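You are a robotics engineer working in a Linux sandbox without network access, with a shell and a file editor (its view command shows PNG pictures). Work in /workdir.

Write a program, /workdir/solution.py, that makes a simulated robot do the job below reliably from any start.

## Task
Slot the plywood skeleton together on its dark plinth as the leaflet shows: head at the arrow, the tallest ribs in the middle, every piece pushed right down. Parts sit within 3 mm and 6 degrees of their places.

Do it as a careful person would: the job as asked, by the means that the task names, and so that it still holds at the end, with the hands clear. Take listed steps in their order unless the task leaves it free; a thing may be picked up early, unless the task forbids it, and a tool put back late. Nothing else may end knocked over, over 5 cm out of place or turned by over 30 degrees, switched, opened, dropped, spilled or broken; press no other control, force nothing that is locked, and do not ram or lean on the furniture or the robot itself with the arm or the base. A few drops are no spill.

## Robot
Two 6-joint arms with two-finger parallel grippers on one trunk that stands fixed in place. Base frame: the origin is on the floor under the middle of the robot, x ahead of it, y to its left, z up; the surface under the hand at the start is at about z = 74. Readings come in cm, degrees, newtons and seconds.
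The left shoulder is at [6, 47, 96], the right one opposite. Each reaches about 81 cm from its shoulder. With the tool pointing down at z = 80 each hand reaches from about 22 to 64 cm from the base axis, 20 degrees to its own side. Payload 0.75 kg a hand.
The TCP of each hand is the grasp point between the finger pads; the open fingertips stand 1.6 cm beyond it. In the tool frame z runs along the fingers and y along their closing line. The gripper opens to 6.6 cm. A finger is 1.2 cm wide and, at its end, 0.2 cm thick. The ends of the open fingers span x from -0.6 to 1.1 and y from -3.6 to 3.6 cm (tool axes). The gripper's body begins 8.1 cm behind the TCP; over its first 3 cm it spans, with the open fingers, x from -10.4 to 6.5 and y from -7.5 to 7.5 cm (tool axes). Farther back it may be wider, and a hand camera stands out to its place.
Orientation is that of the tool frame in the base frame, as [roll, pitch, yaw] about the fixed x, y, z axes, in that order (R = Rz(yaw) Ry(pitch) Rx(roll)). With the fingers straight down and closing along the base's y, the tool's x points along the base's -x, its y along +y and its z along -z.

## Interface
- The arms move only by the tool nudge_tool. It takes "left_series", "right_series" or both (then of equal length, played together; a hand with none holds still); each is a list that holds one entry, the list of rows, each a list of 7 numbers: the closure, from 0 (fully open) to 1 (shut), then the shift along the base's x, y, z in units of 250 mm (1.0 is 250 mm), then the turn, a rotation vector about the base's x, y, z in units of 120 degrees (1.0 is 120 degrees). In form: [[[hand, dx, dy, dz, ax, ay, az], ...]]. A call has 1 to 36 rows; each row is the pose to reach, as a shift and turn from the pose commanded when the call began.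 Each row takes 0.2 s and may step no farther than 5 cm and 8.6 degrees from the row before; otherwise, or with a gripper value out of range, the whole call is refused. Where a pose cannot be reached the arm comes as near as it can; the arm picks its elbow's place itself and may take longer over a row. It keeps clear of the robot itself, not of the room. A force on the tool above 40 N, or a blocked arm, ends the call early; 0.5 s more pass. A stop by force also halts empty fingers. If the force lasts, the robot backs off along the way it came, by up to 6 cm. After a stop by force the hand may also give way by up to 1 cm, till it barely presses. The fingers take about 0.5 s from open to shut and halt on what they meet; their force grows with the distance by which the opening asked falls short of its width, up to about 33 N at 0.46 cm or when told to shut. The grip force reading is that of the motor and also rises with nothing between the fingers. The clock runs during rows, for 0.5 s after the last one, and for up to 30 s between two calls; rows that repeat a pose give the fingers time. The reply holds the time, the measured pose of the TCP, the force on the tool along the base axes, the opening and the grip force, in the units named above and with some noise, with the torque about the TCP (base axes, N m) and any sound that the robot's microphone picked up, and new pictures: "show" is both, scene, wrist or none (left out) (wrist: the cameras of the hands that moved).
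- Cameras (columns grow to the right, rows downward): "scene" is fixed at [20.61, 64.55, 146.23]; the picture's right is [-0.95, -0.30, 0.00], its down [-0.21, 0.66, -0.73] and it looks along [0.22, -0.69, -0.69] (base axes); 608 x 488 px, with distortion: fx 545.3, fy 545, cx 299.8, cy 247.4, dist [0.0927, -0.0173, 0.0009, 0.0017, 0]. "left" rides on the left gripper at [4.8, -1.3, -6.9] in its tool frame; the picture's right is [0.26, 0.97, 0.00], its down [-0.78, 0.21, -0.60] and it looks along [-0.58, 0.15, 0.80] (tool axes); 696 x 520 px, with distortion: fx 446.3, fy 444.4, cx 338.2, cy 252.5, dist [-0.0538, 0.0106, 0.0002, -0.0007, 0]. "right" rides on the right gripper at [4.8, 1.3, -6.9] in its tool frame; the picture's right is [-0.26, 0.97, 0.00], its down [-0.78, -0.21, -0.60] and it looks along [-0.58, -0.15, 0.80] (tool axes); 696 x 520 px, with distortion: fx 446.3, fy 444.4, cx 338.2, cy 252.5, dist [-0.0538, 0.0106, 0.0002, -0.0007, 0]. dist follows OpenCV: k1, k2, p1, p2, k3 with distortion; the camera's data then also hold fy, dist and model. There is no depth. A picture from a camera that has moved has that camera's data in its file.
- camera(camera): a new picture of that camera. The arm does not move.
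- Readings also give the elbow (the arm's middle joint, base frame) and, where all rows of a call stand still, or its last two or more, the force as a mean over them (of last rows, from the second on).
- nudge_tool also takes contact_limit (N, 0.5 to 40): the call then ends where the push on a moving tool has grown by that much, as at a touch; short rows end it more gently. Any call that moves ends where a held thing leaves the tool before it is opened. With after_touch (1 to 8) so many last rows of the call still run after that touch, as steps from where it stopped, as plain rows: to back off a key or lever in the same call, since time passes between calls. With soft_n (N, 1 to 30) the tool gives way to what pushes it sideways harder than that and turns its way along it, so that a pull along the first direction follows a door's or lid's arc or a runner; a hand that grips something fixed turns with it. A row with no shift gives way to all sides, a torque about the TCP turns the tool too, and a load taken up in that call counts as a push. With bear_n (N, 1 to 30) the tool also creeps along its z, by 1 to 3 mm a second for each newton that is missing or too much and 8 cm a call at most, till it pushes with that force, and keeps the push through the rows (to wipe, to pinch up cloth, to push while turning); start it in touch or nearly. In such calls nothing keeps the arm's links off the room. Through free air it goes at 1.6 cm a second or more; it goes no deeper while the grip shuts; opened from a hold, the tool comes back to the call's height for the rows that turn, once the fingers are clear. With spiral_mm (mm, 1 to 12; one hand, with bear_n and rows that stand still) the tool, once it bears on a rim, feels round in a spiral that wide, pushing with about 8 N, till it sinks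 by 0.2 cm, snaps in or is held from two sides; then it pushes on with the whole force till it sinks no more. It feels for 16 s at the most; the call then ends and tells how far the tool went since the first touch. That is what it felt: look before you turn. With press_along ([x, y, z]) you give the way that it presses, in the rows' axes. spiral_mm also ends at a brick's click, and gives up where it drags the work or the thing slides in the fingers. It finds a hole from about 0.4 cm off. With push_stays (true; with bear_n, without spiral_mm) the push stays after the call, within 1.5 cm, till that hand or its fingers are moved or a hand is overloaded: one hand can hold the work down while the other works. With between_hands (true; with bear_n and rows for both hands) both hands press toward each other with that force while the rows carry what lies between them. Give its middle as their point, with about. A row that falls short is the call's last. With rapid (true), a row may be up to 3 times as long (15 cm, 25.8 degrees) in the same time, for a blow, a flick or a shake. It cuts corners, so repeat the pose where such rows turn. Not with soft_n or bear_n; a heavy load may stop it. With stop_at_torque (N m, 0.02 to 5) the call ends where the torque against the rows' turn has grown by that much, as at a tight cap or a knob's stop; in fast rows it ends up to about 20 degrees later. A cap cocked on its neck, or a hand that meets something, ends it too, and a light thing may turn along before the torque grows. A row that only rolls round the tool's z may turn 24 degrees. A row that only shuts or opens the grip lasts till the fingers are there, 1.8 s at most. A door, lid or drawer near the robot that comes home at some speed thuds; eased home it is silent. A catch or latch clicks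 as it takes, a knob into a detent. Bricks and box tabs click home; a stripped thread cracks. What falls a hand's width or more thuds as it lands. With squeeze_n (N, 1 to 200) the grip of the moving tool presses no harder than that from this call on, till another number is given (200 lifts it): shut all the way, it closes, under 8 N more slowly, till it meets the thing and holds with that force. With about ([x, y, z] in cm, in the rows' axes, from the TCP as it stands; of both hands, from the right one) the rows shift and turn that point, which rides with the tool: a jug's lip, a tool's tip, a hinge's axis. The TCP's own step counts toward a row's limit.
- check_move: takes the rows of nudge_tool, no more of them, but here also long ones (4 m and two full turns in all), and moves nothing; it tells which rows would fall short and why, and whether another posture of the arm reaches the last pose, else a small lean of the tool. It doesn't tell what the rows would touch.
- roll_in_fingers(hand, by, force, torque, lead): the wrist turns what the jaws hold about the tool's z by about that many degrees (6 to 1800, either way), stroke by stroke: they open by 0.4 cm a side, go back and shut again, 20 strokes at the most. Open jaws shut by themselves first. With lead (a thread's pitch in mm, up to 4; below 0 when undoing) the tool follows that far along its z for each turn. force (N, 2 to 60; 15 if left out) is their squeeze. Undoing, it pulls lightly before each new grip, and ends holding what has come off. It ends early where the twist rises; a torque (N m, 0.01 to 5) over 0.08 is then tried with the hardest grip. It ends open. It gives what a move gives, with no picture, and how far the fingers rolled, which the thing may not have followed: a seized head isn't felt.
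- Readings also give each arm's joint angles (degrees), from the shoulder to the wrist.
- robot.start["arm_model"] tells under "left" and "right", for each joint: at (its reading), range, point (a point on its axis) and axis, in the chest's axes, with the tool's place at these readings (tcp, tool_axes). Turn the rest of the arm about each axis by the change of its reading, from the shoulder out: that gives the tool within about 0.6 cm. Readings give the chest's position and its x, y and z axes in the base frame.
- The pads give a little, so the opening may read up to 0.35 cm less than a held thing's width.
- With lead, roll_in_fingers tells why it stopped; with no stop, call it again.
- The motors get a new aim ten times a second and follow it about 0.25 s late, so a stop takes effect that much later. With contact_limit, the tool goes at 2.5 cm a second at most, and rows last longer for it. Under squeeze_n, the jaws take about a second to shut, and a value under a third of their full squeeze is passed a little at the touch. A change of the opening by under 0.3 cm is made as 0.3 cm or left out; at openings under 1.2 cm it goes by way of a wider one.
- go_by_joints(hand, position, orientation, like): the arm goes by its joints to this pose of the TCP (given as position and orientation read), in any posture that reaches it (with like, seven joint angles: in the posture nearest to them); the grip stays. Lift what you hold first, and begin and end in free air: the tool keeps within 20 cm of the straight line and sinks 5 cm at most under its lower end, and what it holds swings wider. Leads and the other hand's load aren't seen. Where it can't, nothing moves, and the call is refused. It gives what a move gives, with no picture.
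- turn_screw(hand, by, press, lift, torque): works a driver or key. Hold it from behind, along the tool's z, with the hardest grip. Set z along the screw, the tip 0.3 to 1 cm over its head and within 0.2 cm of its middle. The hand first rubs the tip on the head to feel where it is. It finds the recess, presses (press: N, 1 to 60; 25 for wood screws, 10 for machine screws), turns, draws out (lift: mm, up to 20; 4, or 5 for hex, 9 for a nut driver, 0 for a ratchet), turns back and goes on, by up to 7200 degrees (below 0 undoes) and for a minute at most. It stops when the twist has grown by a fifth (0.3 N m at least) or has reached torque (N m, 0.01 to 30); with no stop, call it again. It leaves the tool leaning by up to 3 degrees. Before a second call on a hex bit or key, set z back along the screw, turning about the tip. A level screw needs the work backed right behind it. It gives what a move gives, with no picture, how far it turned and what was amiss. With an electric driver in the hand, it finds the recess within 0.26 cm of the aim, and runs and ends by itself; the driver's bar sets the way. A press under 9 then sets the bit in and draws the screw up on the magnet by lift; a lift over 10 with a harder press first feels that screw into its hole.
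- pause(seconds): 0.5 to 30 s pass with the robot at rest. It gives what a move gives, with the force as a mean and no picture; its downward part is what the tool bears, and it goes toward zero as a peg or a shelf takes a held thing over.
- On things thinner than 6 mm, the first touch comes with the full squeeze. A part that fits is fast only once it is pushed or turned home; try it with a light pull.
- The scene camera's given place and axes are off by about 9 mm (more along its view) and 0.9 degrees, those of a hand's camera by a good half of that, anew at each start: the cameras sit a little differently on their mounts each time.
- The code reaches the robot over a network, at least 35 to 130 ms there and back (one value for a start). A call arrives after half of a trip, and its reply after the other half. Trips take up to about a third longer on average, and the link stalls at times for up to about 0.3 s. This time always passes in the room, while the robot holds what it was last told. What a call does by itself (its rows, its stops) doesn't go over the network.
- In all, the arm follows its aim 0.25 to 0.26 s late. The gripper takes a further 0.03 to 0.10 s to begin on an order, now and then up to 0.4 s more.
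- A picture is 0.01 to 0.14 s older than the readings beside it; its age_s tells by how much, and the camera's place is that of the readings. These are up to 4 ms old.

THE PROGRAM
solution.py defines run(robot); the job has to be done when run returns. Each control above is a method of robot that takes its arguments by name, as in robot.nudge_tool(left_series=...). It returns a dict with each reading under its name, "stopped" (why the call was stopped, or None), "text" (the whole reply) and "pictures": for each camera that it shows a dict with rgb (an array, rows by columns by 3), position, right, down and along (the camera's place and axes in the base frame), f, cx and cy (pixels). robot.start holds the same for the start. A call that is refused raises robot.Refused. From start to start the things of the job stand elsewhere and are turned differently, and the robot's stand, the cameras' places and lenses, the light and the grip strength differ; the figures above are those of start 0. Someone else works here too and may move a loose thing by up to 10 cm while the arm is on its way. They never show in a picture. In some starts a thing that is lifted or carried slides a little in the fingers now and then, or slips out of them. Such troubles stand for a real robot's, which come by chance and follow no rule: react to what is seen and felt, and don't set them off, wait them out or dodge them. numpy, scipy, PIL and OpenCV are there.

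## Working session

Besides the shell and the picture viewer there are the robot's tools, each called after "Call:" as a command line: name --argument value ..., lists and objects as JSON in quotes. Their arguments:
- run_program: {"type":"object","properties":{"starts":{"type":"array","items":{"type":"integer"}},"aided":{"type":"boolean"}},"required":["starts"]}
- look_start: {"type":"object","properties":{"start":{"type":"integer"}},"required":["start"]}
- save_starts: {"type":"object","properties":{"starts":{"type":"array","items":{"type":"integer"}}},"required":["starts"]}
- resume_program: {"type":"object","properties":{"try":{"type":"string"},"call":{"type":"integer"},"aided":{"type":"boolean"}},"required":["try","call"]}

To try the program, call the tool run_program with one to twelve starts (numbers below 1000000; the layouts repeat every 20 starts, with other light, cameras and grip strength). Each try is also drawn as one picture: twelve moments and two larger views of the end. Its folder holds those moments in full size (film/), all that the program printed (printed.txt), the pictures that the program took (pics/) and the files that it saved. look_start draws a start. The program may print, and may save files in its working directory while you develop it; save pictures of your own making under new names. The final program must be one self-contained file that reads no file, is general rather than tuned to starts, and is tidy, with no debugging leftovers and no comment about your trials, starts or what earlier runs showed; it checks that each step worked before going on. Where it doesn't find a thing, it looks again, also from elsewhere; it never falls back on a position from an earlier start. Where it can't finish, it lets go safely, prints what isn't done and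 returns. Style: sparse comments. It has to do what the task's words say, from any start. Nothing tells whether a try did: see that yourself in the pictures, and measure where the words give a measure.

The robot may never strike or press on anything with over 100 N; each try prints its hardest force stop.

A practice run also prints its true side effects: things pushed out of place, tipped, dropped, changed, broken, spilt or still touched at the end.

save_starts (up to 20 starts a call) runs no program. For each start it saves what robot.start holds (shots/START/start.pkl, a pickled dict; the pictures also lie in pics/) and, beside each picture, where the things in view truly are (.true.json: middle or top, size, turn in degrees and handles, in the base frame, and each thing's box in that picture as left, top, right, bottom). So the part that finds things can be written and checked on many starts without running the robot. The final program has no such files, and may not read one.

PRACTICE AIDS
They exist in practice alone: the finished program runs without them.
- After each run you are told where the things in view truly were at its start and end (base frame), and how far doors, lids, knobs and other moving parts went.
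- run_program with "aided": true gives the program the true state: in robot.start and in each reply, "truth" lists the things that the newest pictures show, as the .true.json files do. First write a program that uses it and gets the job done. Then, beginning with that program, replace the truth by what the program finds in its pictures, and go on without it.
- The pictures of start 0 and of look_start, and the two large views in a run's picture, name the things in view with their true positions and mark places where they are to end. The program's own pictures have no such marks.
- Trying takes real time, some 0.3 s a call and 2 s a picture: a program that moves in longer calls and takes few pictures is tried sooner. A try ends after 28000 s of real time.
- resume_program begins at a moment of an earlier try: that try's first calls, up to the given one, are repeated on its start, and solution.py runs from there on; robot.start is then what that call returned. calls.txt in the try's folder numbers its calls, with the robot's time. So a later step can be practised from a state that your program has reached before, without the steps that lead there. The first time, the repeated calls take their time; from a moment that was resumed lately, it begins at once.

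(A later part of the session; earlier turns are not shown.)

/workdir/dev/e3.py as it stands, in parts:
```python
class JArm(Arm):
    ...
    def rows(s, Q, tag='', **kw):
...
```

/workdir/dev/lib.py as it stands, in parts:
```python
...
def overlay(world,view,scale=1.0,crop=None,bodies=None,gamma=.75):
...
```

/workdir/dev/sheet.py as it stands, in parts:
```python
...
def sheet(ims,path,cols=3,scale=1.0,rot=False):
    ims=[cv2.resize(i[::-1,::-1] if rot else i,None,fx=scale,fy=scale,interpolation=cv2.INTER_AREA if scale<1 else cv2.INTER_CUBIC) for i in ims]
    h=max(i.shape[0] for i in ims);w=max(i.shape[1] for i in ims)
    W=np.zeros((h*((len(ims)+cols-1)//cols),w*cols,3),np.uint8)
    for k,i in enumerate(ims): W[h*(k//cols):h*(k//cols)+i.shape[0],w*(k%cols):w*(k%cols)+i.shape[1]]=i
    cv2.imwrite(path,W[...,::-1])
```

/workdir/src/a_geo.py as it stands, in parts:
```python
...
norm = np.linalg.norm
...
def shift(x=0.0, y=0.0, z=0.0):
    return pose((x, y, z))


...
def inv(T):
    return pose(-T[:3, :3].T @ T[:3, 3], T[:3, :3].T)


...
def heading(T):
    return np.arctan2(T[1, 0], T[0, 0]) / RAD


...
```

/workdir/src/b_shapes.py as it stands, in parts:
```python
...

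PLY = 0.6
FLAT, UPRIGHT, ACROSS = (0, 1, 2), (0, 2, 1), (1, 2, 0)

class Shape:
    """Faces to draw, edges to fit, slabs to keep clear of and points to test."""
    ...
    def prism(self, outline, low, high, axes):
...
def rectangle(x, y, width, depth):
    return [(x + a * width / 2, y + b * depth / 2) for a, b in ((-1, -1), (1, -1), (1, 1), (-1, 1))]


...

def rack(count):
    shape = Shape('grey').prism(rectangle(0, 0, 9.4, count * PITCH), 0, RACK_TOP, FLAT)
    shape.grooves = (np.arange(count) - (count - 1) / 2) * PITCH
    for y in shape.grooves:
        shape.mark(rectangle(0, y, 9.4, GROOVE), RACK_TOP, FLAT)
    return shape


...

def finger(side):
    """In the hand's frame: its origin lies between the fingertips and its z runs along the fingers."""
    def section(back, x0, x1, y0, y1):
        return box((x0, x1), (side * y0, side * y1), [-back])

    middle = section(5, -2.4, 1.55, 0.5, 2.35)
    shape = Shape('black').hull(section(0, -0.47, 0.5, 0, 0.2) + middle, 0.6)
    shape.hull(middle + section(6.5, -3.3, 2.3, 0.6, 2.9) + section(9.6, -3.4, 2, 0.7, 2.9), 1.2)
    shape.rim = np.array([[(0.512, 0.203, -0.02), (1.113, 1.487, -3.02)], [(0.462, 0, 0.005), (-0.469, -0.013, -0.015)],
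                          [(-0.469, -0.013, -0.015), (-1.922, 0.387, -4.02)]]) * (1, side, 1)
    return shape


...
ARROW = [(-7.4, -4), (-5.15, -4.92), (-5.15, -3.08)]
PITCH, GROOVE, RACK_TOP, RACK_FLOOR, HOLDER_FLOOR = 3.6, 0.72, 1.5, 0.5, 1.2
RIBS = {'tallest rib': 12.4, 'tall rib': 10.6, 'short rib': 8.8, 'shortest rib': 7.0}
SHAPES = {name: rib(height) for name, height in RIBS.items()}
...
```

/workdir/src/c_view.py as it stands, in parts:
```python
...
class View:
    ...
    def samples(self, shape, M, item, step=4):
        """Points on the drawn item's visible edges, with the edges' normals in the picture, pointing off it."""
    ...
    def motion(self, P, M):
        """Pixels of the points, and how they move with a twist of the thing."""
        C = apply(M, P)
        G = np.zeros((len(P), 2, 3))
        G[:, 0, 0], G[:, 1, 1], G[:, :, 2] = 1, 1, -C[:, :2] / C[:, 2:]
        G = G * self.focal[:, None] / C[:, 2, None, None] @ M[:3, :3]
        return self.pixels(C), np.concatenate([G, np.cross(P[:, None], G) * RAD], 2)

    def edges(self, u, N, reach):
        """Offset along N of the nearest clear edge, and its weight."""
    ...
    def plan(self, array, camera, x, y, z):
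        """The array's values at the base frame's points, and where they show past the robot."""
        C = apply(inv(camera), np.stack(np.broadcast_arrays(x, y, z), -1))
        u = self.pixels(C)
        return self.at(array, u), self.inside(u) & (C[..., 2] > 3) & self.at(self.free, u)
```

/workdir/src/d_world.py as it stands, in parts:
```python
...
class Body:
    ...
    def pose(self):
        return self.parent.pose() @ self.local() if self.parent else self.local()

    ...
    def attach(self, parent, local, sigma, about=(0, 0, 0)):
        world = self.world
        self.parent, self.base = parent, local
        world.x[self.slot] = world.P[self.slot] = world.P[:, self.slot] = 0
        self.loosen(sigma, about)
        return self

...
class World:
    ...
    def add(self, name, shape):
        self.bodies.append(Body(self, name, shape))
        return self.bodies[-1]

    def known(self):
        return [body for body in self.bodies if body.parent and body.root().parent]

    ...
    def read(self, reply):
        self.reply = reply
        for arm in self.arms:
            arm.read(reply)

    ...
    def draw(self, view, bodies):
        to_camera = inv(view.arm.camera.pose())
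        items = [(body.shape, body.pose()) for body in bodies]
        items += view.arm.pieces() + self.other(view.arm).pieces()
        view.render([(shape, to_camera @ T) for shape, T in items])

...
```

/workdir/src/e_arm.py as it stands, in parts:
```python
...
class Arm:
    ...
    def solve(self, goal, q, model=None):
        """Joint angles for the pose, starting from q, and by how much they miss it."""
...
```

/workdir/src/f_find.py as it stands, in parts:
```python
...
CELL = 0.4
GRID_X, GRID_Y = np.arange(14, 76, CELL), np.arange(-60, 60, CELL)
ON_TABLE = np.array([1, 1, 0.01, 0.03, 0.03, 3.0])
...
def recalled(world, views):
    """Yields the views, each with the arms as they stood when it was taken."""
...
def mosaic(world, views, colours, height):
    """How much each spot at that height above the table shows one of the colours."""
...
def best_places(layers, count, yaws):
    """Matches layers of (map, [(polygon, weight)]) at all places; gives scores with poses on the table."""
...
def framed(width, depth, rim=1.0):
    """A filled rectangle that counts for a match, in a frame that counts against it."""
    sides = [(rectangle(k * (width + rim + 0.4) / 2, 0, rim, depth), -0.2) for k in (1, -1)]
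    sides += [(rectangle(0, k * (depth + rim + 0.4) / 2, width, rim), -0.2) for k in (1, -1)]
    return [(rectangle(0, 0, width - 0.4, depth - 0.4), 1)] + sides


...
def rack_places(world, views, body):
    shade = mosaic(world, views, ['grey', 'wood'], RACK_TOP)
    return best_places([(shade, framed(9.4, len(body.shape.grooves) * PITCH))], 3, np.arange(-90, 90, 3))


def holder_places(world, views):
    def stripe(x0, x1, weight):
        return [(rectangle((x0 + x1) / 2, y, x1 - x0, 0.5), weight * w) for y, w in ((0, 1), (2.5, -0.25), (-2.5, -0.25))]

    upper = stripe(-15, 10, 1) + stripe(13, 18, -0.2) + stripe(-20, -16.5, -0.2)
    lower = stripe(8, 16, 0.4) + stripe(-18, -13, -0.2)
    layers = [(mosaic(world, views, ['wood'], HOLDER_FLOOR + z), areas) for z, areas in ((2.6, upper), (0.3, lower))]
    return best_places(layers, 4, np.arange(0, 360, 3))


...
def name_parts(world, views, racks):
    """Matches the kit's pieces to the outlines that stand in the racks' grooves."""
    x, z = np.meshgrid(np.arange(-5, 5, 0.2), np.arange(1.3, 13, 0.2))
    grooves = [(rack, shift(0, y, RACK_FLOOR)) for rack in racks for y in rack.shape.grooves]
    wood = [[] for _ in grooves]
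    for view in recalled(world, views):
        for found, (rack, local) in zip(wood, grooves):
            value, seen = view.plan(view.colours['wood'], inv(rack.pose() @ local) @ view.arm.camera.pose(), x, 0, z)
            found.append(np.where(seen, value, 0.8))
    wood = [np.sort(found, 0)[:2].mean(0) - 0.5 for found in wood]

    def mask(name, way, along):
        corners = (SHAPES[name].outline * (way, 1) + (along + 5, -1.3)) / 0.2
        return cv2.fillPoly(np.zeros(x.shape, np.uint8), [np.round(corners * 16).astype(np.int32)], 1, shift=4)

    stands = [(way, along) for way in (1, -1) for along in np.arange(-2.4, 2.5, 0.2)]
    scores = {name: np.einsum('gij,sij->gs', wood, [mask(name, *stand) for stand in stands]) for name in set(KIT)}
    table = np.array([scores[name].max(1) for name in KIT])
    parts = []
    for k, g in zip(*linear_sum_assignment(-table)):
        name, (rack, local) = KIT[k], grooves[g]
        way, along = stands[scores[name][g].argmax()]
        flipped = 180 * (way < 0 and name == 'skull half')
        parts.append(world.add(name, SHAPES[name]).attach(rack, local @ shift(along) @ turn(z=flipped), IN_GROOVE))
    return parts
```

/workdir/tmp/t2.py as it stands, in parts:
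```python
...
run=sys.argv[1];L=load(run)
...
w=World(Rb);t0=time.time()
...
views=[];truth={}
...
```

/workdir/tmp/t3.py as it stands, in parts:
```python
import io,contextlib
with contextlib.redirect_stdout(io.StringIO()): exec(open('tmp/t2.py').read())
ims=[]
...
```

View /workdir/tmp/a.png

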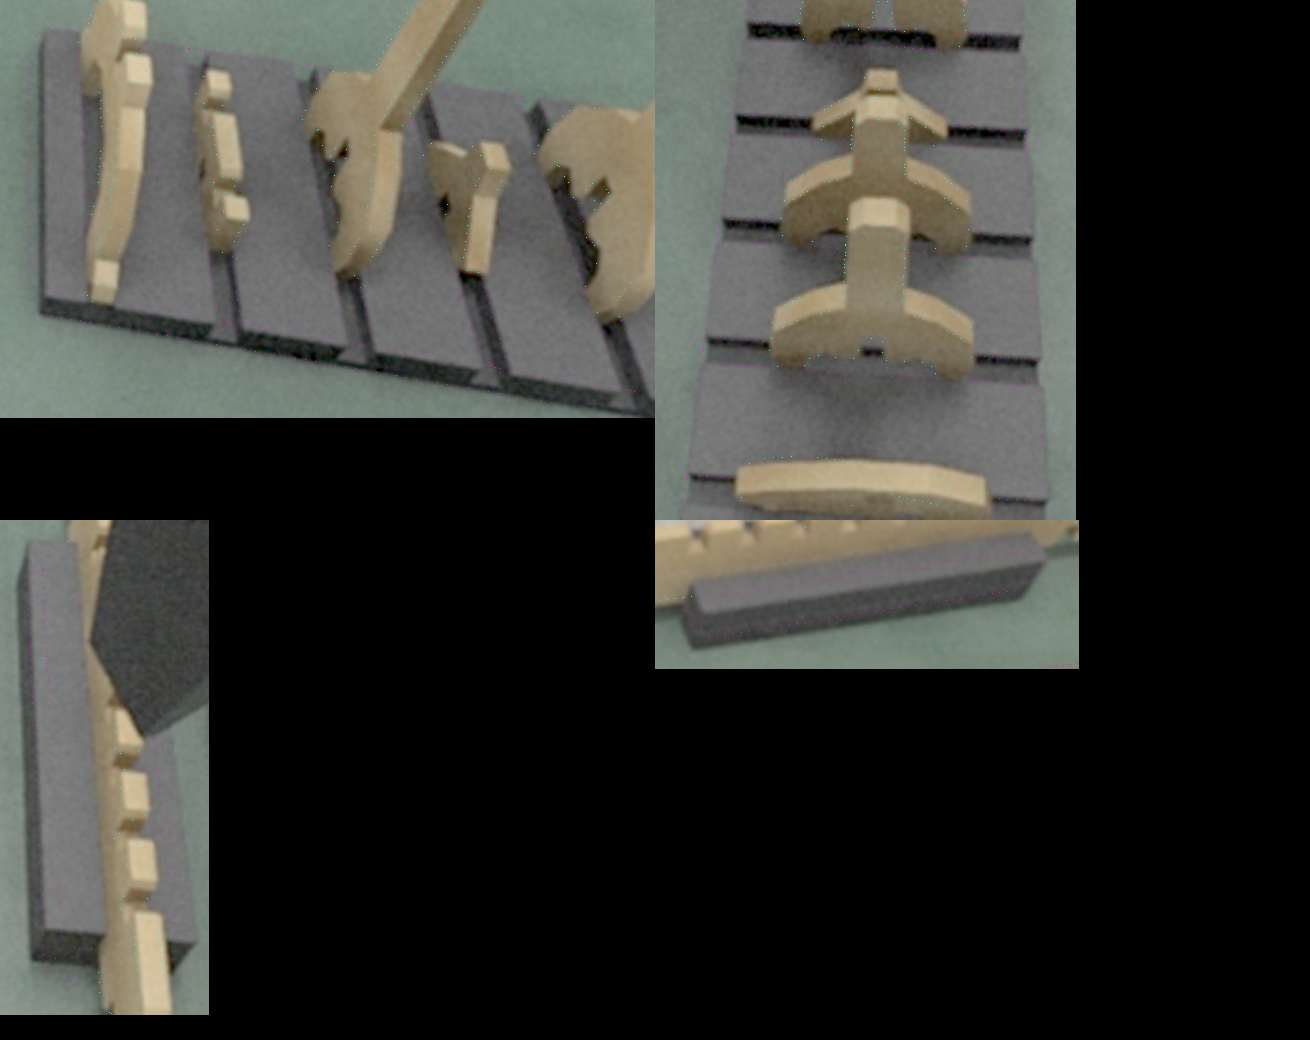

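```bash
cd /workdir && cat > tmp/t4.py <<'E'
import io,contextlib
with contextlib.redirect_stdout(io.StringIO()): exec(open('tmp/t2.py').read())
def comb(colour,length,width,top,floor,groove,ys):
    o=[(width/2,0),(width/2,top)]
    for y in ys[::-1]:o+=[(y+groove/2,top),(y+groove/2,floor),(y-groove/2,floor),(y-groove/2,top)]
    return Shape(colour).prism(o+[(-width/2,top),(-width/2,0)],-length/2,length/2,ACROSS)
def dimfit(body,make,p,sig):
    p=np.array(p,float);p0=p.copy();D=np.zeros((len(views),6));n=len(p);sd=np.array([.1,.1,.05,.1,.1,.3])
    for R in(6,5,4,3,2,2,2):
        body.shape=S=make(p);dS=[(make(p+1e-3*np.eye(n)[i]).edges-S.edges)/1e-3 for i in range(n)];rows=[];rr=[];ww=[]
        for k,v in enumerate(recalled(w,views)):
            w.x[body.slot]+=D[k];sc=w.known();w.draw(v,sc);M=inv(v.arm.camera.pose())@body.pose();w.x[body.slot]-=D[k]
            P,N,bare=v.samples(S,M,sc.index(body),3)
            if len(P)<10:continue
            a,d=S.edges[:,0],S.edges[:,1]-S.edges[:,0];t=((P[:,None]-a)*d).sum(2)/(d*d).sum(1);e=norm(P[:,None]-a-np.clip(t,0,1)[...,None]*d,axis=2).argmin(1);t=t[np.arange(len(P)),e][:,None]
            u,G=v.motion(P,M);G=(G*N[...,None]).sum(1);f,wt=v.edges(u,N,R);J=np.zeros((len(P),n+6*len(views)));J[:,n+6*k:n+6*k+6]=G
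            for i in range(n):J[:,i]=(G[:,:3]*(dS[i][e,0]*(1-t)+dS[i][e,1]*t)).sum(1)
            rows.append(J);rr.append(f);ww.append(wt)
        J=np.vstack(rows);r=np.concatenate(rr);W=np.concatenate(ww);d=np.zeros(J.shape[1]);L=1/np.r_[sig,np.tile(sd,len(views))]**2;x=np.r_[p-p0,D.ravel()]
        for it in range(8):
            c=max(.6,R/(1+it));q=W/(1+((r-J@d)/c)**2)**2/c**2/4;d=np.linalg.solve(J.T@(J*q[:,None])+np.diag(L),J.T@(q*r)-L*x)
        p+=d[:n];D+=d[n:].reshape(-1,6)
    print(p.round(3),np.mean((abs(r-J@d)<.9)&(W>.3)).round(2),D.mean(0))
for r,c in zip(racks,(8,7)): dimfit(r,lambda p:comb('grey',p[0],p[1]+c*3.6,p[2],p[3],p[4],(np.arange(c)-(c-1)/2)*3.6),[9.4,0,1.5,.5,.72],[.3,.3,.1,.1,.1])
dimfit(ho,lambda p:comb('grey',p[0],p[1],p[2],p[3],p[4],[0]),[14,3.6,2.4,1.2,.72],[.5,.5,.3,.1,.1])
ims=[]
for h in (0,):
    tot=0;cnt=1e-3
    for v in recalled(w,views):
        val,seen=v.plan(v.rgb,inv(w.table.pose())@v.arm.camera.pose(),np.arange(90,14,-.15)[:,None],np.arange(70,-70,-.15),h);tot=tot+val*seen[...,None].astype(float);cnt=cnt+seen[...,None]
    ims.append(np.uint8(tot/cnt))
sheet(ims,'tmp/m%s.png'%run[9:],1)
E
for s in 10 9 5; do python tmp/t4.py 008_start$s; done; python -c "
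import cv2,numpy as np
cv2.imwrite('tmp/a.png',np.vstack([cv2.imread('tmp/m%d.png'%i) for i in(10,9)]))"
```

```text
[ 9.62 -0.39  1.35  0.54  0.73] 0.91 [ 0.06  0.02  0.02 -0.01  0.01 -0.  ]
[ 9.63 -0.33  1.36  0.49  0.75] 0.9 [ 0.02 -0.01  0.01  0.    0.    0.04]
[14.31  4.01  2.28  1.2   0.7 ] 0.87 [-0.01  0.04  0.01 -0.   -0.    0.01]
[ 9.6  -0.42  1.36  0.52  0.76] 0.96 [ 0.05 -0.11  0.    0.01  0.01 -0.15]
[ 9.61 -0.38  1.35  0.5   0.73] 0.9 [ 0.06  0.02  0.01 -0.    0.   -0.04]
[13.71  4.    2.29  1.2   0.72] 0.92 [-0.01  0.04  0.01 -0.   -0.    0.03]
[ 9.6  -0.42  1.35  0.51  0.76] 0.88 [ 0.02  0.01  0.01 -0.    0.    0.06]
[ 9.52 -0.36  1.36  0.47  0.72] 0.88 [-0.02 -0.03  0.01  0.01  0.    0.01]
[14.1   4.01  2.28  1.2   0.71] 0.94 [ 0.04  0.02  0.   -0.    0.    0.  ]
```

View /workdir/tmp/a.png

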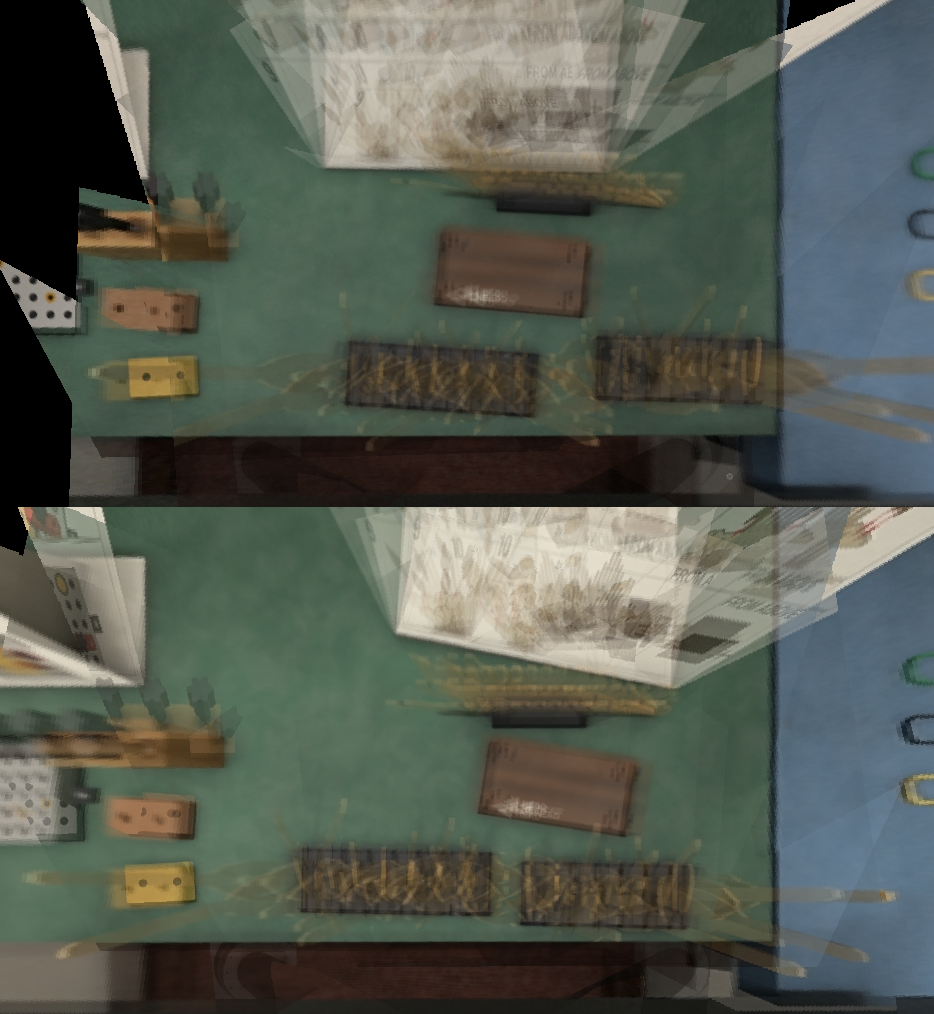

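```bash
cd /workdir && python - <<'E'
import re
s=open('src/b_shapes.py').read()
a=s.index('def rack(count)');b=s.index('def finger(side)')
s=s[:a]+'''def grooved(length, width, top, floor, grooves):
    outline = [(-width / 2, top), (-width / 2, 0), (width / 2, 0), (width / 2, top)]
    for y in grooves[::-1]:
        outline += [(y + GROOVE / 2, top), (y + GROOVE / 2, floor), (y - GROOVE / 2, floor), (y - GROOVE / 2, top)]
    shape = Shape('grey').prism(outline, -length / 2, length / 2, ACROSS)
    shape.length, shape.width, shape.top, shape.floor, shape.grooves = length, width, top, floor, grooves
    return shape


def rack(count):
    return grooved(9.6, count * 3.6 - 0.4, 1.35, 0.5, (np.arange(count) - (count - 1) / 2) * 3.6)


def holder():
    return grooved(14, 4, 2.3, 1.2, [0])


def leaflet(width=42, back=15, high=26):
    return Shape('white').prism([(0, 0), (back + 3, 0), (back, high)], -width / 2, width / 2, UPRIGHT)


'''+s[b:]
s=s.replace("PITCH, GROOVE, RACK_TOP, RACK_FLOOR, HOLDER_FLOOR = 3.6, 0.72, 1.5, 0.5, 1.2\n","").replace("PLY = 0.6\n","PLY, GROOVE = 0.6, 0.73\n")
open('src/b_shapes.py','w').write(s)
s=open('src/f_find.py').read()
s=s.replace("""    shade = mosaic(world, views, ['grey', 'wood'], RACK_TOP)
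    return best_places([(shade, framed(9.4, len(body.shape.grooves) * PITCH))], 3, np.arange(-90, 90, 3))
""","""    shade = mosaic(world, views, ['grey', 'wood'], body.shape.top)
    return best_places([(shade, framed(body.shape.length, body.shape.width))], 4, np.arange(-90, 90, 3))


def leaflet_places(world, views):
    areas = [(rectangle(2, 0, 3.6, 41), 1), (rectangle(-2, 0, 3.6, 41), -1)]
    areas += [(rectangle(1, y, 2, 3), -0.2) for y in (-23, 23)]
    return best_places([(mosaic(world, views, ['white'], 0), areas)], 2, np.arange(-60, 61, 3))
""").replace("HOLDER_FLOOR + z), areas) for z, areas in ((2.6, upper), (0.3, lower))]","z), areas) for z, areas in ((3.8, upper), (1.5, lower))]").replace("shift(0, y, RACK_FLOOR)","shift(0, y, rack.shape.floor)").replace("np.arange(14, 76, CELL)","np.arange(14, 82, CELL)")
open('src/f_find.py','w').write(s)
E
sed -i 's/HOLDER_FLOOR/1.2/' tmp/t2.py
python - <<'E'
s=open('/workdir/tmp/t4.py').read()
s=s[:s.index('for r,c in zip(racks')].replace("np.array([.1,.1,.05,.1,.1,.3])","np.array([.5,.5,.05,.1,.1,1])").replace("in(6,5,4,3,2,2,2)","in(40,30,20,14,10,6,5,4,3,2,2)")
s+='''
P=leaflet_places(w,views);print([(round(s,2),T[:2,3],heading(T).round()) for s,T in P])
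lf=w.add('leaflet',leaflet()).attach(w.table,P[0][1],ON_TABLE)
dimfit(lf,lambda p:leaflet(*p),[42,15,26],[1,5,5])
sheet([overlay(w,v,.6) for v in recalled(w,[views[i] for i in(0,1,4,5,6,9)])],'tmp/a.png',3)
'''
open('/workdir/tmp/t4.py','w').write(s)
E
for s in 10 5 9; do python tmp/t4.py 008_start$s; done
```

```text
[(np.float32(0.56), array([64.8,  0.8]), np.float64(0.0)), (np.float32(0.51), array([64.8,  3.6]), np.float64(0.0))]
[41.98 11.47 20.12] 0.74 [ 0.03 -0.16  0.    0.02  0.   -0.53]
[(np.float32(0.76), array([64. , -2.4]), np.float64(-9.0)), (np.float32(0.67), array([63.6, -5.2]), np.float64(-6.0))]
[41.87 12.78 22.16] 0.87 [ 0.14 -0.37  0.    0.01  0.    1.01]
[(np.float32(0.78), array([ 67.2, -10. ]), np.float64(-12.0)), (np.float32(0.7), array([ 66. , -12.8]), np.float64(-9.0))]
[42.78 10.7  18.57] 0.89 [ 0.03 -0.29  0.   -0.01  0.    0.75]
```

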